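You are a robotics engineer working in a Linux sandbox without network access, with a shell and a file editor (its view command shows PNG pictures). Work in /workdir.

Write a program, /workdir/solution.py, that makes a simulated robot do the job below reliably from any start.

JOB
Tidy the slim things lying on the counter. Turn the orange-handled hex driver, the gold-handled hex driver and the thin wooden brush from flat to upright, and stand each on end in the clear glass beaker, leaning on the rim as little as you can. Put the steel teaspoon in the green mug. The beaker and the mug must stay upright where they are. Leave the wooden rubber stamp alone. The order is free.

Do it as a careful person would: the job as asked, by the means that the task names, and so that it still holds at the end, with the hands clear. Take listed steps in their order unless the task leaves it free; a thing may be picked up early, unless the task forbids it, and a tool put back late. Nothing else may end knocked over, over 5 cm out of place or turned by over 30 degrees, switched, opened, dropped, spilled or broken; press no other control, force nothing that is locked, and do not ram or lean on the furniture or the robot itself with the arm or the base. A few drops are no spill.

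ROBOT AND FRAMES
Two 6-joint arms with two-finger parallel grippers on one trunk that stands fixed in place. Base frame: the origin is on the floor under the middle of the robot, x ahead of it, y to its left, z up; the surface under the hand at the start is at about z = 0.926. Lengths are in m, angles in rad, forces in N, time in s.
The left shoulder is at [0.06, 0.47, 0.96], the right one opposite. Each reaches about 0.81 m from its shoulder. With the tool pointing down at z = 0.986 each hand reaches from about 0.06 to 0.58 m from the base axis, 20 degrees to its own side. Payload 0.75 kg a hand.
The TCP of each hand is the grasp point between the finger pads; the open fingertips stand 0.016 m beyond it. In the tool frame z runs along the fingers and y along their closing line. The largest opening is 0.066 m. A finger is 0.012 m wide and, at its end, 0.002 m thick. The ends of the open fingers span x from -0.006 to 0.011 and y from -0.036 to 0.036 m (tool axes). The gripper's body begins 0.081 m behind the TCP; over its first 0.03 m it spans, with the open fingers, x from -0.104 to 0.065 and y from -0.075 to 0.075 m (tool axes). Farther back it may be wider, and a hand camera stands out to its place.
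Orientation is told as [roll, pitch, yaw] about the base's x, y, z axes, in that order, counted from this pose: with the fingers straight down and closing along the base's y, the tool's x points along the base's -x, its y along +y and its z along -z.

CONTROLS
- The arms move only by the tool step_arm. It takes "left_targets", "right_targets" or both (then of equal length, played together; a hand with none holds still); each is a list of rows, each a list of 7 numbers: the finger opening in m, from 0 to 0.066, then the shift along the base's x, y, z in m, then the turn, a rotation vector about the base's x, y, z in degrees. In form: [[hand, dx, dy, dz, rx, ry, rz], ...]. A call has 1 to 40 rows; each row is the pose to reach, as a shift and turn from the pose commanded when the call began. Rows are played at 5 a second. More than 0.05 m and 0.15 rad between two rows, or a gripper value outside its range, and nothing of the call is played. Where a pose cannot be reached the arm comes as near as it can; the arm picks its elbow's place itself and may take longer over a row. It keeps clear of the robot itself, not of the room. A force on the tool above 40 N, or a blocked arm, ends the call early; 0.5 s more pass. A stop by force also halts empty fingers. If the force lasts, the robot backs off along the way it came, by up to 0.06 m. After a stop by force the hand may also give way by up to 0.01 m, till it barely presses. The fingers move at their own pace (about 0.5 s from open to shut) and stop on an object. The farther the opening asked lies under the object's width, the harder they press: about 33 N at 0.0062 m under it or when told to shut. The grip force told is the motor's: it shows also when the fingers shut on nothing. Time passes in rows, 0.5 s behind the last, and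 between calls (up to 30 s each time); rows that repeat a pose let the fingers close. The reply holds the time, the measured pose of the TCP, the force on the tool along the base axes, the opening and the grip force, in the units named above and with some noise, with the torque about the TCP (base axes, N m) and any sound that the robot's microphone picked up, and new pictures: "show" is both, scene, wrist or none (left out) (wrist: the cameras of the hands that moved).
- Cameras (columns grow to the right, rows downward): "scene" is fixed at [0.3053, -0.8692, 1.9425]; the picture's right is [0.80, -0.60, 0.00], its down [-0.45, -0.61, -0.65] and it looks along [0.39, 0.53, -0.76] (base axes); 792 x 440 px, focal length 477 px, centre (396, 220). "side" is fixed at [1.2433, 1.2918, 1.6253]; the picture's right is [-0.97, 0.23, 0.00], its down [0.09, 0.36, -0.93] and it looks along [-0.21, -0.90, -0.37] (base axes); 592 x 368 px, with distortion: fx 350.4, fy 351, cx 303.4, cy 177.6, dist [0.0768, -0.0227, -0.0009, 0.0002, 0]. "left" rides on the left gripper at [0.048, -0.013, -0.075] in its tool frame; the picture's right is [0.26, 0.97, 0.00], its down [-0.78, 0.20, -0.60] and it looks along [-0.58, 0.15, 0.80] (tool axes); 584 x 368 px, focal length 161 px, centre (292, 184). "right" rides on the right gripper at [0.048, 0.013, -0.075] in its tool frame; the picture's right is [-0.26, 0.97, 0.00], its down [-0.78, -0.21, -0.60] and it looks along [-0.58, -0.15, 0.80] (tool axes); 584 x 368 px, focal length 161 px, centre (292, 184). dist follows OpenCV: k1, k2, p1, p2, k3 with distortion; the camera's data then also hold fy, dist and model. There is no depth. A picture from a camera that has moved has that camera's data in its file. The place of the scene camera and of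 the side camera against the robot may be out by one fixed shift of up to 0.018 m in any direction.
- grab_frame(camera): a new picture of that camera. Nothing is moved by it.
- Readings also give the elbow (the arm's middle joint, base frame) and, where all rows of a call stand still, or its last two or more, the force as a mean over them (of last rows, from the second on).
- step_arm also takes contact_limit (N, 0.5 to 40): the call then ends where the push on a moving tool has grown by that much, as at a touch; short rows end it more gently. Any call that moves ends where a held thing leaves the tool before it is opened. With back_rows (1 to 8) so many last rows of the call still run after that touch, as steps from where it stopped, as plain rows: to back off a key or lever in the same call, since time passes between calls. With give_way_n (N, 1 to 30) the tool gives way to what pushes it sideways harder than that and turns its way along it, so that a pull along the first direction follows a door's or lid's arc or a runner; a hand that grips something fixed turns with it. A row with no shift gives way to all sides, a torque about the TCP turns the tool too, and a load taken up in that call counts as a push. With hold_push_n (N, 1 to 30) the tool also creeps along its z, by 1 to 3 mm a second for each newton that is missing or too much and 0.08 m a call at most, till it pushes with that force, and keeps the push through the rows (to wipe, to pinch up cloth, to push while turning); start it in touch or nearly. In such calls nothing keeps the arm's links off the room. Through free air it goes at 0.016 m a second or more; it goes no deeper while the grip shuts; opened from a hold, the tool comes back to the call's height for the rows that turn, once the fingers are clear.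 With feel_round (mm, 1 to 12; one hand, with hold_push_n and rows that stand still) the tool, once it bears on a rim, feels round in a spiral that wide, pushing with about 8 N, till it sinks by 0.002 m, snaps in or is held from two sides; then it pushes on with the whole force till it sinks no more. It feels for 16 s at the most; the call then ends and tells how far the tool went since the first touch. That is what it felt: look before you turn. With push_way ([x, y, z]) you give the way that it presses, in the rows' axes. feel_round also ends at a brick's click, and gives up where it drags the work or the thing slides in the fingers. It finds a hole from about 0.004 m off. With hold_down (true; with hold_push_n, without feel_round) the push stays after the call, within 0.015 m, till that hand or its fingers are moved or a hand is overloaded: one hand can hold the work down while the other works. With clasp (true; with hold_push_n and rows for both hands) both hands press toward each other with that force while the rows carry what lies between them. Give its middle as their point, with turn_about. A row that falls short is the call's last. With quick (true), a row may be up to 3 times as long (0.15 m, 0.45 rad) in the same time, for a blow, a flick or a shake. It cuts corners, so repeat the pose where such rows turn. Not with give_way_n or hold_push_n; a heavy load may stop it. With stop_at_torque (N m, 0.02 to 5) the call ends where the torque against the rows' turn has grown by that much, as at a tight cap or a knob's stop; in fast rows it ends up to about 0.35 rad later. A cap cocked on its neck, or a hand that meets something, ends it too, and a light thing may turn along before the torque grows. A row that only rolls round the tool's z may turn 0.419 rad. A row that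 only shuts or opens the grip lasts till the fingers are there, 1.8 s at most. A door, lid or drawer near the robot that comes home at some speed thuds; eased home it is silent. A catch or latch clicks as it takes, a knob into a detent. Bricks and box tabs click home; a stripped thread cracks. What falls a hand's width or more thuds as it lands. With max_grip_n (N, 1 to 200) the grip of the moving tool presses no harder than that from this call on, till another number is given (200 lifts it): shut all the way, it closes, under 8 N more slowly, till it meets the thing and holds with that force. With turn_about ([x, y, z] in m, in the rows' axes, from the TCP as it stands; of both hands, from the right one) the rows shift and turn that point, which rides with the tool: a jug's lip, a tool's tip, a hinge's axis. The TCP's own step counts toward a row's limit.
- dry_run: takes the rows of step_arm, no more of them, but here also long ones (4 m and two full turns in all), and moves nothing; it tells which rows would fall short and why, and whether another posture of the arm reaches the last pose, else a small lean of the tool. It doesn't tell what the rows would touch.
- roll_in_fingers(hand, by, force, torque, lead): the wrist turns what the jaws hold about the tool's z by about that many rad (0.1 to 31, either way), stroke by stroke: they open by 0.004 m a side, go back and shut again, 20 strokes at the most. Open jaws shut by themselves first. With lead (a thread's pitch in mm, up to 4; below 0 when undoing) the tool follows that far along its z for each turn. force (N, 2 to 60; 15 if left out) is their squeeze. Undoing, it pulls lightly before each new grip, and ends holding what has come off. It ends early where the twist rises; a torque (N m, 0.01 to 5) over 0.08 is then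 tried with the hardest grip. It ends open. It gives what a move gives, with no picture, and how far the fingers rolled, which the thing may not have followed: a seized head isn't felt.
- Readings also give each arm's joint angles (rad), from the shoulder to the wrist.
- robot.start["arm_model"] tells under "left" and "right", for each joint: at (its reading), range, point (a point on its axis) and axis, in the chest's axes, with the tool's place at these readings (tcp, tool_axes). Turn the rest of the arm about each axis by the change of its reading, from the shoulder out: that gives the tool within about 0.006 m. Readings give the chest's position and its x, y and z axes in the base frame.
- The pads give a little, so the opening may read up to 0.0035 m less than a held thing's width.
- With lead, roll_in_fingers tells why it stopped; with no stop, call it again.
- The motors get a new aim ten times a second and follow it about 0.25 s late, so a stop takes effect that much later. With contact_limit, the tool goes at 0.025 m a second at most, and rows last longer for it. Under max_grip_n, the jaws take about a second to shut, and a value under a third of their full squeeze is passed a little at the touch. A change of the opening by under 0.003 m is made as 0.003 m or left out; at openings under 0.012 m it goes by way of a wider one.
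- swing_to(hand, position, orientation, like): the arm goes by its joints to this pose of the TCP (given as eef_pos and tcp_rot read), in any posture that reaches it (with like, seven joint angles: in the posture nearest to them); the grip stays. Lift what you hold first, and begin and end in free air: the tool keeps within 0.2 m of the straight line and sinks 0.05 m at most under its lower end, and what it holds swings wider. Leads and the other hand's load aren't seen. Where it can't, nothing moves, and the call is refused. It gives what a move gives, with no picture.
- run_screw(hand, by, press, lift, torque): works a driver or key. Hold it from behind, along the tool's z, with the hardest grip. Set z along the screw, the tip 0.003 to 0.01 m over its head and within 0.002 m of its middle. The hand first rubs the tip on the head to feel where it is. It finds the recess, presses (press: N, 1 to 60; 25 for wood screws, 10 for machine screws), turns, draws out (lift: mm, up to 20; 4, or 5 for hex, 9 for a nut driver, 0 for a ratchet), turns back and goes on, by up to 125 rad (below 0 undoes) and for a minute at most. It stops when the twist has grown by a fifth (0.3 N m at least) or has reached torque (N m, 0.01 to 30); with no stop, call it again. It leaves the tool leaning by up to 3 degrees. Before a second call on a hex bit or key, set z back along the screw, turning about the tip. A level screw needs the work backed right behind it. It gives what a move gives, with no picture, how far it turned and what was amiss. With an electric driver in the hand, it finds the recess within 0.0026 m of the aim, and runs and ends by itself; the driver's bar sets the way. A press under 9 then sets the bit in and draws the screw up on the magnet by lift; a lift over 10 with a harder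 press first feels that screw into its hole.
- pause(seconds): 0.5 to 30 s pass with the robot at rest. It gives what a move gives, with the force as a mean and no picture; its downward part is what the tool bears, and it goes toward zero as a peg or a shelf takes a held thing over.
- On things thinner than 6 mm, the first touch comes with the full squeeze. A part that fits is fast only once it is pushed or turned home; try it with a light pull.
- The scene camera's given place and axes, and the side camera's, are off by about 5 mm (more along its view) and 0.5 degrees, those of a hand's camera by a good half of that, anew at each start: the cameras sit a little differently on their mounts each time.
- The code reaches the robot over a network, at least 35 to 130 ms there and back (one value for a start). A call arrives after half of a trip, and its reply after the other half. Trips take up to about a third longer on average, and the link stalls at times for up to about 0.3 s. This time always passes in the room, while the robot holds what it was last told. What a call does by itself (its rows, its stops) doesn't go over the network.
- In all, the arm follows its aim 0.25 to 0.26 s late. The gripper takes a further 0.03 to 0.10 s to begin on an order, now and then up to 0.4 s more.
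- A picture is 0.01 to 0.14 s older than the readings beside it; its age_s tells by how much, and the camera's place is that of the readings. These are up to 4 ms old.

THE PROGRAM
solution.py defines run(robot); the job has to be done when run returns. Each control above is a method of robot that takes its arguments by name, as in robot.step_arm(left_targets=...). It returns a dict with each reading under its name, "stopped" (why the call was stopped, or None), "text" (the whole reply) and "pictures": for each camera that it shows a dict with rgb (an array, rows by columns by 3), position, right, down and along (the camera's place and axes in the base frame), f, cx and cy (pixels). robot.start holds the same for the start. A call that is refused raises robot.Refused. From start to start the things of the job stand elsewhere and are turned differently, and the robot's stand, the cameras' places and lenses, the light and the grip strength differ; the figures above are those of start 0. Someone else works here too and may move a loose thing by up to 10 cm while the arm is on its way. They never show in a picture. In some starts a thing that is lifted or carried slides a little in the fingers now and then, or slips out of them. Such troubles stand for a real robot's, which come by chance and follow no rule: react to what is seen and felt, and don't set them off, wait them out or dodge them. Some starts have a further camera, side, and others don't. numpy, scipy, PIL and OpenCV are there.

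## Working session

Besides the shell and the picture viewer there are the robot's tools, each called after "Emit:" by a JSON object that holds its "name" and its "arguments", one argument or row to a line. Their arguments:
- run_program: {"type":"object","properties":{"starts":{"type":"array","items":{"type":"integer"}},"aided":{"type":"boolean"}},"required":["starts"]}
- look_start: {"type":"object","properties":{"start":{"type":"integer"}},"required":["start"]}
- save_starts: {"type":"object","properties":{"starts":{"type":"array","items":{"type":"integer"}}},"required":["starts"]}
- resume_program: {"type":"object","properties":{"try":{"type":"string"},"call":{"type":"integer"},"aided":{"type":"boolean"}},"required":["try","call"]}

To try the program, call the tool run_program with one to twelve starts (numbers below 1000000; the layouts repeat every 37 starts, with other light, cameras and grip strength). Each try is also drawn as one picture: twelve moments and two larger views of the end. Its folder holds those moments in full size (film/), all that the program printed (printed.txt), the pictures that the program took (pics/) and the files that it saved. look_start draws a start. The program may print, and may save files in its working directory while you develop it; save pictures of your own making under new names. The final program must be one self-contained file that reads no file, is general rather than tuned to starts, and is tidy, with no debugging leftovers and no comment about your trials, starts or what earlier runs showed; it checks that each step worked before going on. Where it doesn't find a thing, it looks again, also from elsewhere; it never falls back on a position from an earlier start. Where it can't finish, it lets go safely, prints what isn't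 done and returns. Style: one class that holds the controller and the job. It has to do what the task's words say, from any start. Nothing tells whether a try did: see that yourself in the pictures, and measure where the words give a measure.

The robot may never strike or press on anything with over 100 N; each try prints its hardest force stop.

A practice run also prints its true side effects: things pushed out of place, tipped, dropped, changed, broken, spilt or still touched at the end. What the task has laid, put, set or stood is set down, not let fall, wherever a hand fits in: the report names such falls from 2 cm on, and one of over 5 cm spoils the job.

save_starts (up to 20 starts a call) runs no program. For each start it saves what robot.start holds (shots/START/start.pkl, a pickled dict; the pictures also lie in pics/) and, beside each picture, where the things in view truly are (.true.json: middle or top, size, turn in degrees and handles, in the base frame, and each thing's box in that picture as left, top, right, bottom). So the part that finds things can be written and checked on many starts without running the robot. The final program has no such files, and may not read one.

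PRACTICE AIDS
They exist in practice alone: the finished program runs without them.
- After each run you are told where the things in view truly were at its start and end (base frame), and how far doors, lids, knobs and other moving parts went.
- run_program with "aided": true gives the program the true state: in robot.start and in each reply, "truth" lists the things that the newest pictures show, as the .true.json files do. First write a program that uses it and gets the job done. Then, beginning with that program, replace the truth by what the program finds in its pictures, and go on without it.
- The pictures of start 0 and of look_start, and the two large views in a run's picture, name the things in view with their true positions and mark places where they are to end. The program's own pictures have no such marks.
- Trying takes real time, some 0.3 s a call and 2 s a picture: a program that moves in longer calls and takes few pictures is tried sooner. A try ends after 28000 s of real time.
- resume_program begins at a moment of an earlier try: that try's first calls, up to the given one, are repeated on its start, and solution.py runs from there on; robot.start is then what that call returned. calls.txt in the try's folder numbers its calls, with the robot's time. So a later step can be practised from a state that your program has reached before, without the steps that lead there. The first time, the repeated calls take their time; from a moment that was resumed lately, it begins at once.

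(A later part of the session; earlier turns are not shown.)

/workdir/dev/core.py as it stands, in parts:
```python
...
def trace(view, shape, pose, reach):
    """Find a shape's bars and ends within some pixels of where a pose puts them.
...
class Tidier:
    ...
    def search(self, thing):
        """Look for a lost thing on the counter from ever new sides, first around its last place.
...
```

```bash
cd /workdir; cat src/e_plan.py; cat src/a_geometry.py
```

```text
    # Planning

    def strain(self, hand, tools, opening, ignore):
        """The cost of passing through the tool poses along the last axis; infinite if it cannot.

        Postures that were tried before cost more, so that a failure is not simply repeated.
        """
        joints = self.solve(hand, tools[..., :3, 3], tools[..., :3, :3])
        room = joint_room(joints).min(axis=-1)
        possible = ((room > 0.02) & ~overreached(joints).any(axis=-1)
                    & (np.ptp(joints, axis=-2).max(axis=-1) < 1.0))
        gap = np.zeros(room.shape)
        gap[possible] = np.concatenate([
            self.clearance(hand, batch, opening, ignore, tips_down=True, alone=True).min(axis=-1)
            for batch in np.array_split(joints[possible], possible.sum() // 300 + 1)])
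        cost = (5 * ramp(room, 0.3, 0) ** 2 + 5 * ramp(gap, 0.016, 0) ** 2
                + 0.7 * ramp(joints[..., 2].min(axis=-1), STRETCHED_ELBOW + 0.1, 0.7)
                + 0.1 * joints[..., 0, 3] ** 2 + 0.03 * joints[..., 0, 5] ** 2)
        for tried in self.arms[hand].tried:
            cost += 1.2 * ramp(np.linalg.norm(joints - tried, axis=-1).min(axis=-1), 0.3, 0)
        return np.where(gap > 0.002, cost, np.inf)

    def reach_cost(self, hand, thing, tools, opening):
        """The cost of bringing the fingers around a thing at these tool poses and lifting it."""
        way = np.stack([tools, drawn_back(tools, STAND_OFF), lifted(tools)], axis=-3)
        return self.strain(hand, way, opening, [thing.name])

    @staticmethod
    def pinches(thing, rough):
        """Ways to pinch a lying thing: the tool in its frame, and its pose in the shut fingers.

        A rough pinch only has to shift the thing; if it comes askew, it turns it as it shuts.
        """
        pinches = []
        for *point, width, cost in thing.shape.holds:
            if point[0] < RIM_HEIGHT and not rough:
                continue
            skew, roll, pitch, side = combinations(
                np.radians([0, -25, 25, -45, 45] if rough else [0]),
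                np.radians(np.linspace(-30, 30, 9)),
                np.radians(np.arange(-50, 51, 10) if rough else np.arange(-8, 53, 7.5)), [0, np.pi])
            square = turn(Y, pitch) @ TOOL_DOWN @ turn(Z, side)
            axes = turn(Z, skew) @ turn(X, roll) @ square
            opening = np.maximum(width + 0.01, AJAR) + 0.022 * np.abs(np.tan(skew))
            corner = 0.005 * np.abs(axes[:, 2, 0]) + (opening / 2 + 0.001) * np.abs(axes[:, 2, 1])
            depth = (thing.shape.height + point[2] - corner) / -axes[:, 2, 2]
            contact = FINGERTIP - np.outer(depth, Z)
            costs = (cost + (roll / 0.3) ** 2 + (skew / 0.4) ** 2
                     + 3 * ramp(depth, 0.005, 0.0015) ** 2
                     + ((pitch / 0.7) ** 2 if rough else ((pitch - 0.38) / 0.4) ** 2 + 0.5 * side))
            tools = frame(point - apply(axes, contact), axes)
            held = frame(contact - apply(transposed(square), point), transposed(square))
            pinches += [Record(tool=tools[n], held=held[n], roll=roll[n], opening=opening[n],
                               cost=costs[n], width=width, along=point[0])
                        for n in np.flatnonzero(depth > 0.0015)]
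        return sorted(pinches, key=lambda pinch: pinch.cost)

    def likely_hand(self, thing):
        """The hand that will probably put a thing in its vessel."""
        vessel = middle(self.things[thing.shape.vessel])
        return min(OTHER, key=lambda hand: np.linalg.norm(whereabouts(thing) - SHOULDER[hand])
                   + 10 * max(np.linalg.norm(vessel - SHOULDER[hand]) - 0.72, 0))

    def room_in_beaker(self, rod, spots):
        """How far spots, counted from the beaker's middle, are from the other rods in it."""
        room = np.full(spots.shape[:-1], 0.0215)
        for other in map(self.things.get, RODS):
            if other is not rod and other.state == 'standing':
                bulk = placed(other.pose, other.shape.bulk[:, :3]) - middle(self.things['beaker'])
                apart = np.linalg.norm((spots[..., None, :] - bulk)[..., :2], axis=-1)
                room = np.minimum(room, (apart - other.shape.bulk[:, 3]).min(axis=-1))
        return room

    def spot(self, thing, hand):
        """Where a thing is to stand, from the middle of its vessel.

        The rods share three spots near the wall; the one that faces the last rod's arm comes last.
        """
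        if thing.name not in RODS:
            return np.zeros(3)
        centre = middle(self.things['beaker'])
        shoulders = [SHOULDER[self.likely_hand(other)] for other in map(self.things.get, RODS)
                     if other is not thing and other.state != 'standing']
        gate = heading([SHOULDER[hand], *shoulders][-1] - centre)
        angles = np.linspace(-np.pi / 3, np.pi / 3, 41)
        spots = SPOT_RADIUS * level(gate + angles[:, None] + np.radians([0, 120, -120]))
        room, needed = self.room_in_beaker(thing, spots).clip(None, 0.02), 1 + len(shoulders)
        best = np.argmax(np.sort(room)[:, -needed] - 0.002 * np.abs(angles))
        free = spots[best, np.argsort(room[best])[-needed:]]
        return min(free, key=lambda spot: spot @ sum(shoulders, -len(shoulders) * centre))

    def entry(self, thing, spot):
        """Where a thing passes its vessel's rim: near its spot, with the most room around it."""
        if thing.name not in RODS:
            return spot
        distance, index = combinations(np.linspace(0, 0.014, 15), range(len(RING)))
        points = spot + distance[:, None] * RING[index]
        room = np.minimum(self.room_in_beaker(thing, points),
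                          BORE_RADIUS - np.linalg.norm(points, axis=1))
        return points[np.argmax(room - 0.1 * distance)]

    def upright(self, thing, spot, spin):
        """The pose of a thing that stands on a spot in its vessel."""
        vessel = self.things[thing.shape.vessel]
        foot = vessel.pose[:3, 3] + spot + vessel.shape.floor * Z
        return frame(foot, turn(Z, spin) @ turn(Y, -np.pi / 2))

    def way_in(self, hand, thing, held, spot):
        """The best way to stand a thing, held so, on a spot: beside, over, down and away."""
        spins = np.linspace(0, 2 * np.pi, 48, endpoint=False)
        down = self.upright(thing, spot, spins) @ np.linalg.inv(held)
        back = -STAND_OFF * down[:, :3, 2]
        aside = 0.07 * unit(back * [1, 1, 0])
        vessel, entry = self.things[thing.shape.vessel], self.entry(thing, spot)
        rise = entry - spot + (RIM_HEIGHT + OVER_RIM - vessel.shape.floor) * Z
        shifts = np.stack(np.broadcast_arrays(aside + rise, rise, 0 * rise, back), axis=1)
        tools = frame(down[:, None, :3, 3] + shifts, down[:, None, :3, :3])
        costs = self.strain(hand, tools, thing.shape.holds[0, 3] + LET_GO, [thing.name])
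        bulk = thing.shape.bulk
        lane = np.linspace(tools[:, 0], tools[:, 1], 6) @ held
        gap = self.gaps(placed(lane, bulk[:, :3]), bulk[:, 3], [thing.name, vessel.name])
        costs += 8 * ramp(gap.min(axis=(0, 2)), 0.007, -0.003) ** 2
        if self.arms[hand].load:
            joints = self.solve(hand, tools[:, 0, :3, 3], tools[:, 0, :3, :3])
            costs += 0.3 * np.linalg.norm(joints - self.joints(hand), axis=1).clip(0, 1)
        best = np.argmin(costs)
        return Record(cost=costs[best], spin=spins[best], spot=spot, entry=entry,
                      tools=tools[best], vessel_place=middle(vessel))

    def berths(self, thing):
        """Free poses on the counter, inside the area that things have been seen to lie on."""
        x, y, angle = combinations(np.arange(0.38, 0.68, 0.03), np.arange(-0.6, 0.5, 0.04),
                                   np.linspace(0, 2 * np.pi, 16, endpoint=False))
        feet = np.c_[x, y] - thing.shape.length / 2 * level(angle)[:, :2]
        poses = resting(thing.shape, np.c_[feet, angle])
        ends = placed(poses, np.outer([-0.01, thing.shape.length + 0.01], X))[..., :2]
        known = np.array(self.footprints)
        sides = [known * [0, 0.85] + [x, 0] for x in (0.39, 0.7)]
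        area = Delaunay(np.concatenate([known, *sides]), qhull_options='QJ')
        poses = poses[(area.find_simplex(ends) >= 0).all(axis=1)]
        bulk = thing.shape.bulk
        gap = self.gaps(placed(poses, bulk[:, :3]), bulk[:, 3], [thing.name]).min(axis=1)
        return poses[gap > 0.022]

    def onward_costs(self, thing, poses):
        """Roughly what it costs to bring a thing to each of these poses and on to its vessel.

        At a high price, it may also be shifted once more by the hand that reaches the vessel.
        """
        fine, rough = ([pinch for pinch in self.pinches(thing, rough)
                        if pinch.tool[1, 1] ** 2 > 0.999] for rough in (False, True))
        options = [(hand, pinch, self.way_in(hand, thing, pinch.held, self.spot(thing, hand)).cost)
                   for hand in OTHER for pinch in fine[:8]]
        able, _, least = min(options, key=lambda option: option[2])
        options += [(able, pinch, least + 12) for pinch in rough if abs(pinch.tool[0, 2]) > 0.6]
        costs = np.full(len(poses), np.inf)
        for hand, pinch, cost in options:
            dear = np.flatnonzero(costs > cost + pinch.cost + 1)
            costs[dear] = np.minimum(costs[dear], cost + pinch.cost + self.reach_cost(
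                hand, thing, poses[dear] @ pinch.tool, 0.04))
        ends = placed(poses, np.outer([0, thing.shape.length], X))
        return costs + 2.5 + 3 * np.linalg.norm(ends - middle(thing), axis=-1).mean(axis=-1)

    def laying(self, hand, thing, pinch, berths):
        """The tool poses that lay a pinched thing on these berths, and their costs."""
        tools = berths @ frame(np.zeros(3), turn(X, pinch.roll)) @ np.linalg.inv(pinch.held)
        return tools, self.reach_cost(hand, thing, tools, pinch.width + LET_GO)

    def plan(self, thing):
        """The cheapest hand and pinch for a lying thing, and whether it has to be shifted first."""
        best = Record(cost=np.inf)
        for rough in (False, True):
            pinches = self.pinches(thing, rough)
            tools = thing.pose @ np.array([pinch.tool for pinch in pinches])
            if rough:
                if best.cost < 5:
                    break
                berths = self.berths(thing)
                onward = self.onward_costs(thing, berths)
            for hand in OTHER:
                costs = self.reach_cost(hand, thing, tools, OPEN)
                costs += [pinch.cost for pinch in pinches]
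                for index in np.argsort(costs)[:25 if rough else None]:
                    if costs[index] >= best.cost:
                        break
                    pinch = pinches[index]
                    cost = pinch.cost + self.reach_cost(hand, thing, tools[[index]],
                                                        max(pinch.opening, OPEN))[0]
                    if rough:
                        cost += np.min(onward + self.laying(hand, thing, pinch, berths)[1],
                                       initial=np.inf)
                    else:
                        cost += self.way_in(hand, thing, pinch.held, self.spot(thing, hand)).cost
                    if cost < best.cost:
                        best = Record(cost=cost, hand=hand, pinch=pinch, shift_first=rough)
        return best

    def plan_lift(self, rod):
        """The cheapest hand and pinch to lift a leaning rod straight out of the beaker.

        Its tool poses have the fingers around the rod, before that, and with the rod lifted.
        """
        best = Record(cost=np.inf)
        spins = frame(np.zeros(3), turn(X, np.linspace(0, 2 * np.pi, 48, endpoint=False)))
        for hand in OTHER:
            for pinch in self.pinches(rod, False):
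                if pinch.roll == 0 and pinch.cost < best.cost:
                    around = drawn_back(rod.pose @ spins @ pinch.tool, -0.002)
                    tools = np.stack([around, drawn_back(around, STAND_OFF),
                                      shifted(around, (RIM_HEIGHT + 2 * OVER_RIM) * Z)], axis=1)
                    costs = pinch.cost + self.strain(hand, tools, OPEN, [rod.name])
                    costs += self.way_in(hand, rod, pinch.held, self.spot(rod, hand)).cost
                    if costs.min() < best.cost:
                        best = Record(cost=costs.min(), hand=hand, pinch=pinch,
                                      tools=tools[np.argmin(costs)])
        return best

    def stroke(self, hand, thing):
        """The best way to rake a thing toward a shoulder with the leaning fingers.

        Its tool poses have the fingertips just beyond the thing, down there, and drawn in.
        """
        points = placed(thing.pose, thing.shape.holds[:, :3])
        index, beyond, tilt = combinations(range(len(points)), np.arange(0.012, 0.03, 0.002),
                                           np.radians(np.arange(25, 56)))
        bearing = heading(points[index, None] - SHOULDER[hand])
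        drawn, rise = np.array([0, 0, 1]), np.array([0.005, -0.004, -0.004])
        axes = turn(Z, bearing) @ turn(Y, 0.35 * drawn - tilt[:, None]) @ TOOL_DOWN
        corner = (points[index, None] + np.outer(rise, Z)
                  + (beyond[:, None] - RAKE * drawn)[..., None] * level(bearing))
        tools = frame(corner - apply(axes, FINGER_HULL[0, 0]), axes)
        bulk = thing.shape.bulk
        swept = placed(thing.pose, bulk[:, :3]) - RAKE / 2 * level(bearing)
        gap = self.gaps(swept, bulk[:, 3] + RAKE / 2, [thing.name]).min(axis=-1)
        costs = self.strain(hand, tools, AJAR, [thing.name]) - 400 * beyond
        costs[gap < 0] = np.inf
        best = np.argmin(costs)
        return Record(cost=costs[best], hand=hand, tools=tools[best])
"""Stand two hex drivers and a brush upright in a beaker and put a teaspoon in a mug.

The arms first look the counter over and calibrate their own joint errors on what they see.
Each slim thing is then pinched near its upper end, turned upright, measured in the fingers
with the other hand's camera and set down on its flat end, so that it stands by itself.
What lies awkwardly is first raked nearer or laid down where a hand can take it better,
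and a rod that has come to lean on the rim is lifted out and stood anew.
A setback is a RuntimeError; after one the hands are freed and lost things are looked for.
"""
from itertools import groupby
from types import SimpleNamespace as Record

import cv2
import numpy as np
from scipy.spatial import Delaunay
from scipy.spatial.transform import Rotation

X, Y, Z = np.eye(3)
COUNTER = 0.926
OTHER = {'left': 'right', 'right': 'left'}

# The part of the counter that is worked on, as lowest and highest x and y, and its middle.
BOUNDS = np.array([[0.24, -0.86], [0.9, 0.67]])
CENTRE = np.array([0.55, -0.05, COUNTER])

# The arm: lengths, the crank in the upper arm, and the part of each joint's range that is used.
SHOULDER = {'left': np.array([0.06, 0.47, 0.96]), 'right': np.array([0.06, -0.47, 0.96])}
JOINT_SIGN = {'left': np.array([-1, 1, 1, -1, 1, -1]), 'right': np.ones(6)}
UPPER_ARM, FOREARM, WRIST_TO_TCP, CRANK = 0.30585, 0.300, 0.19974, 0.19595
JOINT_LOW = np.array([-1.7, -0.85, 0.40, -2.90, 0.22, -2.90])
JOINT_HIGH = np.array([1.7, 1.20, 2.55, 2.90, 2.12, 2.90])
STRETCHED_ELBOW = 0.88
REST = np.array([0.0, -0.5, 1.6, 0.0, 1.5, 0.0])
TOOL_DOWN = np.diag([-1.0, 1.0, -1.0])

# How far an arm may be from its readings: throughout, and from one posture to the next.
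ARM_DOUBT = np.r_[np.radians([0.8, 1.2, 1.2, 1.5, 3, 3]), [0.009] * 3, [0.0008] * 3, [0.007] * 3]
SLACK_DOUBT = np.radians([0.1, 0.15, 0.15, 0.2, 0.2, 0.2])

# The hand in the tool frame. A finger's y counts from its pad; spheres are x, y, z, radius.
FINGERTIP = np.array([0.003, 0.0, 0.017])
FINGER_OUTLINE = np.array([[16.6, 25.1, -31.7], [7.6, 0.5, 17.9],
                           [-1.6, -0.1, 15.0], [-20.3, 5.5, -28.9]]) / 1000
FINGER_HULL = np.array([
    [[8, 0, 18], [8, 2, 18], [-2, 0, 17], [-2, 2, 17]],
    [[21, 0, -36], [18, 25, -32], [-21, 2, -32], [-16, 25, -34]],
    [[26, 3, -50], [26, 27, -50], [-21, 5, -56], [-21, 27, -56]],
    [[20, 8, -70], [20, 29, -70], [-21, 8, -70], [-21, 29, -70]]]) / 1000
FINGER_SPHERES = np.array([
    [3, 0.5, 13, 5], [2.5, 2, 5, 7.5], [2, 4, -5, 10.5],
    [1, 7, -18, 15], [1, 10, -36, 20], [2.5, 13, -58, 24]]) / 1000
PALM_SPHERES = np.array([
    [0, 56, -100, 27], [0, -56, -100, 27], [0, 22, -104, 32], [0, -22, -104, 32],
    [-50, 0, -105, 28], [-84, 0, -110, 34], [50, 0, -88, 26],
    [0, 0, -145, 42], [0, 0, -195, 42]]) / 1000
TIP_SPHERES = 6
SHUT, AJAR, OPEN, WIDE = 0.0, 0.013, 0.026, 0.066

STAND_OFF = 0.05      # from where close work begins
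OVER_RIM = 0.016      # how high a load passes over a vessel's rim
SPOT_RADIUS = 0.0165  # how far from the beaker's middle the rods stand
EMPTY = 0.0009        # the opening under which shut fingers hold nothing
LET_GO = 0.012        # how much the fingers open to let go
PRESS = 0.003         # how far below the beaker's floor a rod is aimed, to be sure that it stands
RAKE = 0.075          # how far the fingertips draw in what is out of reach
SHADOW = 0.007        # how far a shadow reaches around a thing
LARGEST_MOVE = 0.12   # how far from its place a thing is first looked for
NUDGE = 0.035         # how far a vessel is looked for while a load is in it
SAFE_X = 0.40         # from where on a falling thing does not bounce off the counter's front
CLEAR_VIEW = 0.65     # how much of a thing a view has to show to tell how it stands
TIPPED = 0.08         # the turn of a rod in the fingers from which it is looked at again
LEANING = 0.17        # the lean from which a rod is stood anew


# Geometry

def unit(vector):
    return vector / np.maximum(np.linalg.norm(vector, axis=-1, keepdims=True), 1e-12)


def dot(a, b):
    return np.sum(a * b, axis=-1)


def apply(matrix, vector):
    return (matrix @ np.asarray(vector)[..., None])[..., 0]


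def transposed(matrix):
    return np.swapaxes(matrix, -1, -2)


def ramp(value, low, high):
    """0 at low, 1 at high, linear between them."""
    return np.clip((value - low) / (high - low), 0, 1)


def turn(axis, angle):
    """Rotation matrices about unit axes; both arguments broadcast."""
    angle = np.asarray(angle, float)[..., None, None]
    skew = np.cross(np.eye(3), np.asarray(axis, float)[..., None, :])
    return np.eye(3) + np.sin(angle) * skew + (1 - np.cos(angle)) * (skew @ skew)


def twist(vector):
    """Rotation matrices of rotation vectors."""
    return turn(unit(vector), np.linalg.norm(vector, axis=-1))


def rotation_vector(matrix):
    return Rotation.from_matrix(matrix).as_rotvec()


def level(angle):
    """Horizontal unit vectors with these headings."""
    return np.stack([np.cos(angle), np.sin(angle), np.zeros_like(angle)], axis=-1)


def heading(vector):
    return np.arctan2(vector[..., 1], vector[..., 0])


def combinations(*options):
    """One flat array for each list of options, together holding every combination."""
    return [grid.ravel() for grid in np.meshgrid(*options, indexing='ij')]


def frame(origin, axes):
    """Homogeneous poses from origins and axes."""
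    pose = np.zeros(np.broadcast_shapes(origin.shape[:-1], axes.shape[:-2]) + (4, 4))
    pose[..., :3, :3], pose[..., :3, 3], pose[..., 3, 3] = axes, origin, 1
    return pose


def placed(pose, points):
    """A thing's own points in the frame that its pose is given in."""
    return points @ transposed(pose[..., :3, :3]) + pose[..., None, :3, 3]


def shifted(pose, shift):
    return frame(shift, np.eye(3)) @ pose


def nudged(pose, change, pivot):
    """A pose shifted along and turned about its own axes, at a pivot on its x axis."""
    axes = twist(change[..., 3:])
    return pose @ frame(change[..., :3] + pivot * (X - axes[..., 0]), axes)


def drawn_back(tool, distance):
    return tool @ frame(-distance * Z, np.eye(3))


def lifted(tool):
    """Where a tool goes to take what it has pinched off the counter."""
    return shifted(drawn_back(tool, 0.02), 0.025 * Z)


# The arms' joints

def forward(hand, joints):
    """TCP, tool axes, elbow and wrist for joint angles of any batch shape."""
    q = np.moveaxis(joints, -1, 0)
    base = turn(Z, q[0])
    elbow = SHOULDER[hand] + UPPER_ARM * (base @ turn(Y, q[1] + CRANK))[..., 2]
    forearm = base @ turn(Y, q[1] + q[2])
    wrist = elbow + FOREARM * forearm[..., 2]
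    axes = forearm @ turn(Z, q[3]) @ turn(Y, q[4]) @ turn(Z, q[5])
    return wrist + WRIST_TO_TCP * axes[..., 2], axes, elbow, wrist


def inverse(hand, tcp, axes):
    """Joint angles with the elbow up and the wrist bent forward; out of reach, it is straight."""
    wrist = tcp - WRIST_TO_TCP * axes[..., 2] - SHOULDER[hand]
    cosine = (dot(wrist, wrist) - UPPER_ARM ** 2 - FOREARM ** 2) / (2 * UPPER_ARM * FOREARM)
    bend = np.arccos(np.clip(cosine, -1, 1))
    swing = heading(wrist)
    lean = (np.arctan2(np.hypot(wrist[..., 0], wrist[..., 1]), wrist[..., 2])
            - np.arctan2(FOREARM * np.sin(bend), UPPER_ARM + FOREARM * np.cos(bend)))
    rest = transposed(turn(Z, swing) @ turn(Y, lean + bend)) @ axes
    return np.stack([swing, lean - CRANK, bend + CRANK, heading(rest[..., 2]),
                     np.arccos(np.clip(rest[..., 2, 2], -1, 1)),
                     np.arctan2(rest[..., 2, 1], -rest[..., 2, 0])], axis=-1)


def joint_room(joints):
    """The least angle left to a limit; rolled over, the hand's body limits the wrist's bend."""
    room = np.minimum(joints - JOINT_LOW, JOINT_HIGH - joints).min(axis=-1)
    bend_limit = JOINT_HIGH[4] - 0.17 * ramp(np.abs(joints[..., 5]), 1.0, 2.0)
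    return np.minimum(room, bend_limit - joints[..., 4])


def overreached(joints):
    """Whether the arm is so stretched and low that its friction would read as a blow."""
    return (joints[..., 1] > 0.78) & (joints[..., 2] < 0.64)


def friction_lag(joints):
    """How far each joint rests from its command after its angle has risen, and has fallen."""
    load = np.sin(joints[1] + CRANK)
    return (np.array([-2, -1.5 + 9.5 * load, -1, -2, -2, -3]) / 1000,
            np.array([2, 31 + 26 * load, 14, 3, 7, 3]) / 1000)


def resample(corners, step):
    """Joint angles along a polyline, about step apart, and their distance along it."""
    along = np.r_[0, np.cumsum(np.abs(np.diff(corners, axis=0)).max(axis=1) + 1e-9)]
    stations = np.linspace(0, along[-1], int(along[-1] / step) + 2)
    return np.stack([np.interp(stations, along, column) for column in corners.T], 1), stations
```

```bash
cd /workdir; python - <<'E'
import glob,re
import numpy as np
F=[]
for f in sorted(glob.glob('runs/03[01]_*/trace.txt')):
    L=open(f).read().splitlines()
    for i,l in enumerate(L):
        if re.search(r' grip (left|right) 0\.0 ',l) or ('PRINT' in l and 'force' in l):
            p=L[i-1]
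            m=re.search(r'tipz (\S+) F \[(.*)\]',p)
            if m: F.append((f.split('/')[1],float(m.group(1)),[float(x) for x in m.group(2).split(',')],l[:80]))
fz=np.array([x[2][2] for x in F]); print(len(fz),np.percentile(fz,[0,10,25,50,75,90,95,100]))
for x in sorted(F,key=lambda x:-x[2][2])[:12]: print(x)
E
cat src/d_look.py
```

```text
140 [-4.5    0.67   4.075  9.7   15.525 17.91  19.53  25.6  ]
('031_start146', 4.5, [5.5, -9.0, 25.6], '213 PRINT brush: the right arm stopped in row 1 (right hand): the force on the t')
('031_start146', 2.7, [-0.4, -4.6, 22.1], '229 grip right 0.0 0.0127 tipz 3.1')
('031_start143', 3.2, [3.2, 4.4, 21.2], '289 grip right 0.0 0.0067 tipz 3.0')
('031_start174', 3.6, [-4.2, -2.8, 20.9], '360 grip right 0.0 0.0066 tipz 4.3')
('030_start129', 3.5, [-4.4, -4.3, 20.3], '108 grip left 0.0 0.0026 tipz 3.0')
('031_start144', 4.1, [-1.6, 0.5, 20.3], '59 grip left 0.0 0.0026 tipz 3.8')
('031_start150', 1.5, [9.3, -7.9, 20.1], '88 grip left 0.0 0.0026 tipz 1.0')
('031_start174', 1.7, [8.5, -2.7, 19.5], '302 grip right 0.0 0.0129 tipz 1.9')
('031_start140', 2.2, [-2.8, -3.0, 18.8], '143 grip left 0.0 0.0025 tipz 1.5')
('031_start144', 3.9, [7.1, -6.6, 18.7], '118 grip left 0.0 0.0172 tipz 4.0')
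('031_start141', 3.1, [16.3, -0.9, 18.6], '57 grip left 0.0 0.0026 tipz 3.2')
('030_start133', 1.0, [13.9, -11.4, 18.5], '61 grip left 0.0 0.0027 tipz -0.4')

    # Seeing

    def snapshot(self, hand):
        """Take a picture with a hand's camera."""
        picture = self.robot.grab_frame(camera=hand)['pictures'][hand]
        joints, other = self.joints(hand), OTHER[hand]
        tcp, axes = forward(hand, joints)[:2]
        given = self.given_camera(picture)
        mount = Record(eye=axes.T @ (given.eye - tcp), axes=axes.T @ given.axes,
                       focal=given.focal, centre=given.centre)
        view = Record(hand=hand, joints=joints, mount=mount, rgb=picture['rgb'], marks={},
                      opening=self.width(hand),
                      other_arm=self.spheres(other, self.joints(other), self.width(other)))
        self.develop(view)
        return view

    def develop(self, view):
        """Work out a view's camera and its colour maps, which leave out the robot itself."""
        view.camera = self.camera(view.hand, view.joints, view.mount)
        hidden = self.finger_mask(view.hand, view.opening, 4) | self.outline(view, *view.other_arm)
        hidden[[0, -1]] = hidden[:, [0, -1]] = True
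        pixels = np.argwhere(~hidden)[::7]
        ground = back_project(view.camera, pixels[:, ::-1], COUNTER)
        work = np.linalg.norm((ground[:, :2] - CENTRE[:2]) * [1.5, 1], axis=1)
        nearest = np.argsort(np.nan_to_num(work, nan=9))[:max((work < 0.4).sum(), 800)]
        view.maps = colour_maps(view.rgb, tuple(pixels[nearest].T), hidden)
        plain = (view.maps[WARM] < 0.08) & (view.maps[STEEL] < 0.6) & ~hidden
        share = [cv2.blur(mask.astype(np.float32), (61, 61)) for mask in (plain, ~hidden)]
        view.near_plain = share[0] > 0.35 * share[1]
        view.maps[:, hidden] = np.nan

    @staticmethod
    def outline(view, centres, radii):
        """The pixels of a view that these spheres cover."""
        mask = np.zeros(view.rgb.shape[:2], np.uint8)
        for centre, radius in zip(centres, radii):
            sight = unit(centre - view.camera.eye)
            side = unit(np.cross(sight, view.camera.axes[:, 1]))
            pixels, depth = project(view.camera, centre + radius * (
                RING[:, :1] * side + RING[:, 1:2] * np.cross(sight, side)))
            if depth.min() > 0.01:
                cv2.fillConvexPoly(mask, cv2.convexHull(pixels.astype(np.int32)), 1)
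        return mask > 0

    def unblocked(self, view, ignore, near=None):
        """The view without the other things, or without those that stand in front of a point.

        Their shadows could pass for the spoon, so they are left out as well where it is sought.
        The point is one near a vessel, where colours are heightened to make up for the glass.
        """
        (centres, radii), maps = self.covers(ignore), view.maps.copy()
        if near is None:
            radii = radii + SHADOW * ('spoon' in ignore)
        else:
            front = (centres - near)[:, :2] @ unit((view.camera.eye - near)[:2]) > -0.005
            front &= centres[:, 2] > COUNTER + 0.01
            centres, radii = centres[front], radii[front]
            maps[:DARK] = np.minimum(GLASS_GAIN * maps[:DARK], 1)
        maps[:, self.outline(view, centres, radii)] = np.nan
        return Record(**{**vars(view), 'maps': maps})

    def find_fingers(self, hand, views):
        """Tell from the open fingers in these views how far the camera is off its given place."""
        arm, shadows = self.arms[hand], []
        for view in views:
            light = cv2.GaussianBlur(view.rgb.astype(np.float32).mean(axis=2), (0, 0), 0.6)
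            dark = 1 - np.minimum(light / np.percentile(light[:130], 75), 1.2)
            shadows.append(Record(camera=arm.mount, maps=dark[None].astype(np.float32)))
        pose = fit(shadows, finger_shape(arm.mount, views[0].opening), np.eye(4),
                   np.array([0.004, 0.004, 0.004, 0, 0, 0]), 0, (12, 6, 3, 2))[0]
        arm.shift = -pose[:3, 3]
        for view in views:
            self.develop(view)

    def match(self, thing, views, tolerance):
        """Mark a thing in those views that agree, within an angle, on where it is."""
        shape, slim, finds = thing.shape, thing.shape.length > 0, []
        radius = np.inf if thing.pose is None else 0.6 * tolerance
        for view in views:
            view.marks.pop(thing.name, None)
            poses = candidates(view, shape, whereabouts(thing), radius)
            if thing.pose is not None:
                poses = np.r_[poses, [thing.pose]]
            if len(poses):
                loose = [0.004, 0.004, 0.03 * tolerance, 0, 0.3 * tolerance * slim, 0.05 * slim]
                pose, like, seen = climb([view], shape, poses, loose, shape.length / 2, self.random)
                if like > 0.5 and seen > 0.45:
                    finds.append((view, pose, like * seen))
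        if not finds:
            return
        poses = np.array([pose for _, pose, _ in finds])
        eyes = np.array([view.camera.eye for view, _, _ in finds])
        anchor = shape.length / 2 * X + shape.seed[1][2] * Z
        rays = unit(placed(poses, anchor[None])[:, 0] - eyes)
        points = eyes + rays * (COUNTER + shape.height + anchor[2] - eyes[:, 2:]) / rays[:, 2:]
        agree = dot(unit(points[:, None] - eyes), rays) > np.cos(tolerance)
        if slim:
            agree &= poses[:, :3, 0] @ poses[:, :3, 0].T > np.cos(0.1 + 2.5 * tolerance)
        best = np.argmax(agree @ [weight for _, _, weight in finds])
        if agree[best].sum() < 2:
            return
        for (view, pose, _), agrees in zip(finds, agree[best]):
            if agrees:
                spread = [0.01, 0.01, 0.1 * tolerance, 0.3 * tolerance, tolerance, 0.1 * slim]
                view.marks[thing.name] = fit([view], shape, pose, spread, shape.length / 2)[1][0]
        angle = heading(poses[best, :3, 0])
        thing.pose = resting(shape, np.r_[(points[best] - anchor[0] * level(angle))[:2], angle])

    def adjust(self, views):
        """Fit both arms' errors and the places of the marked things to all marks at once."""
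        things = [thing for thing in self.things.values()
                  if any(thing.name in view.marks for view in views)]
        if not things:
            raise RuntimeError('nothing is to be seen on the counter')
        places = np.array([[*thing.pose[:2, 3], heading(thing.pose[:3, 0])] for thing in things])
        first_slack = 30 + places.size
        freedom = [[1, 1, 1e-4 if thing.shape.round else 1] for thing in things]
        doubt = np.r_[ARM_DOUBT, ARM_DOUBT, np.ravel(freedom), np.tile(SLACK_DOUBT, len(views))]
        expected = np.r_[np.zeros(30), places.ravel(), np.zeros(6 * len(views))]
        values = np.r_[self.arms['left'].error, self.arms['right'].error, expected[30:]]
        steps = 1e-5 * np.eye(19, 18, -1)
        for scale in (30, 15, 8, 4, 2, 1, 1, 1, 1):
            normal, gradient = np.diag(doubt ** -2.0), (values - expected) / doubt ** 2
            for number, view in enumerate(views):
                arm = 15 * (view.hand == 'right') + np.arange(15)
                slack = first_slack + 6 * number + np.arange(6)
                camera = self.camera(view.hand, view.joints + values[slack], view.mount,
                                     values[arm] + steps[:, None, :15])
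                for index, thing in enumerate(things):
                    marks = view.marks.get(thing.name, np.zeros((0, 8)))
                    place = 30 + 3 * index + np.arange(3)
                    poses = resting(thing.shape, values[place] + steps[:, 15:])
                    residual = misfit(camera, placed(poses, marks[:, :3]), marks)
                    slope = (residual[1:] - residual[0]) / 1e-5
                    slope, columns = np.r_[slope, slope[:6]], np.r_[arm, place, slack]
                    weighted = 0.5 * slope * trust(residual[0] / scale)
                    normal[np.ix_(columns, columns)] += weighted @ slope.T
                    gradient[columns] += weighted @ residual[0]
            values -= np.linalg.solve(normal, gradient)
        self.arms['left'].error, self.arms['right'].error = values[:15], values[15:30]
        for thing, place in zip(things, values[30:first_slack].reshape(-1, 3)):
            thing.pose = resting(thing.shape, place)
        for view, slack in zip(views, values[first_slack:].reshape(-1, 6)):
            view.camera = self.camera(view.hand, view.joints + slack, view.mount)

    def calibrate(self, views, tolerances):
        """Match and adjust in turn, with ever tighter tolerances."""
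        for tolerance in tolerances:
            for name in RODS + ('beaker',) * (tolerance < 0.1):
                self.match(self.things[name], views, tolerance)
            self.adjust(views)

    def locate(self, thing, views, radius):
        """Look for a thing on the counter, within a radius of its last place; whether it shows."""
        shape, slim = thing.shape, thing.shape.length > 0
        views = [self.unblocked(view, [thing.name]) for view in views]

        def suggest():
            best = []
            for view in views if radius else ():
                poses = candidates(view, shape, whereabouts(thing), radius)
                moves = placed(poses, shape.length / 2 * X[None])[:, 0] - whereabouts(thing)
                poses = poses[np.linalg.norm(moves[:, :2], axis=1) < radius]
                if len(poses):
                    order = np.argsort(-evidence(*likeness([view], shape, poses)))
                    best.extend(poses[order[:400 // len(views)]])
            return np.array(best)

        spread = np.array([0.003, 0.003, 0, 0, 0, 0.04 if slim else 0.3 * (not shape.round)])
        pose, like = identify(views, shape, thing.pose if thing.state == at_rest(shape) else None,
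                              suggest, spread, shape.length / 2, shape.loyalty, self.random)
        if not like:
            return False
        if thing.name == 'mug':
            pose = self.with_handle(thing, pose[:3, 3], views)
        self.settle(thing, pose)
        return True

    def with_handle(self, mug, place, views):
        """The mug's pose at this place, turned to where green shows beside its body."""
        angles = np.linspace(0, 2 * np.pi, 48, endpoint=False)
        former = 0 if mug.pose is None else heading(mug.pose[:3, 0])
        poses = frame(place, turn(Z, former + angles))
        score = 1.0 * (angles == 0)
        for view in views:
            body = self.outline(view, place + mug.shape.cover[:3, :3], [0.046] * 3)
            green = np.where(body, np.nan, view.maps[GREEN]) - 0.3
            score += np.nansum(look_up(green, *project(view.camera, placed(poses, MUG_HANDLE)),
                                       np.nan), axis=1)
        return poses[np.argmax(score)]

    def settle(self, thing, pose):
        """Note where a thing rests on the counter; what stands in it goes along."""
        for other in self.things.values():
            if other.state in ('standing', 'inside') and other.shape.vessel == thing.name:
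                other.pose = shifted(other.pose, pose[:3, 3] - thing.pose[:3, 3])
        thing.pose, thing.state = pose, at_rest(thing.shape)

    def scan(self, hand, targets, weights, views, near):
        """Look at weighted points from a new side; those that were well seen lose weight."""
        earlier = np.array([view.joints for view in views if view.hand == hand] + [REST + 9])

        def sharpness(rays, seen):
            distance = np.linalg.norm(rays, axis=-1)
            steep = ramp(-rays[..., 2] / distance, 0.3, 0.7)
            return seen * np.minimum(1, near / distance) ** 2 * steep

        def merit(joints, rays, seen):
            apart = (joints[:, None] - earlier) * [2, 1.5, 1.5, 1, 1.5, 0.6]
            novelty = np.minimum(np.linalg.norm(apart, axis=-1).min(axis=1), 2)
            return sharpness(rays, seen) @ weights / weights.sum() * (
                (0.2 + novelty) if near < 0.35 else (1 + 0.2 * novelty))

        self.travel(hand, self.viewpoint(hand, targets, merit, border=20))
        views.append(self.snapshot(hand))
        camera = views[-1].camera
        seen = np.isfinite(look_up(views[-1].maps[DARK], *project(camera, targets), np.nan))
        return weights * (1 - 0.6 * sharpness(targets - camera.eye, seen))

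    def survey(self):
        """Look the counter over, calibrate both arms on what lies there and find everything."""
        views, weights = [], np.ones(len(WORK_AREA))
        for hand in OTHER:
            self.rest(hand)
        for hand in OTHER:
            for _ in range(3):
                weights = self.scan(hand, WORK_AREA, weights, views, 0.4)
            self.find_fingers(hand, views[-3:])
            self.rest(hand)
        self.calibrate(views, [0.17])
        for name in ('mug', 'beaker', 'spoon'):
            self.locate(self.things[name], views, np.inf)
        places = np.array([middle(thing) for thing in self.things.values()
                           if thing.pose is not None and thing.name != 'mug'])
        targets = np.r_[places + 0.04 * X, places - 0.04 * X] if len(places) > 2 else WORK_AREA
        for hand in OTHER:
            for _ in range(4):
                self.scan(hand, targets, np.ones(len(targets)), views, 0.33)
            self.rest(hand)
        self.calibrate(views, [0.17, 0.06, 0.025])
        for thing in self.things.values():
            thing.state = 'lost'
        for name in ('mug', 'beaker', *RODS, 'stamp', 'spoon'):
            self.locate(self.things[name], views, np.inf)
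        self.surveyed = True
```

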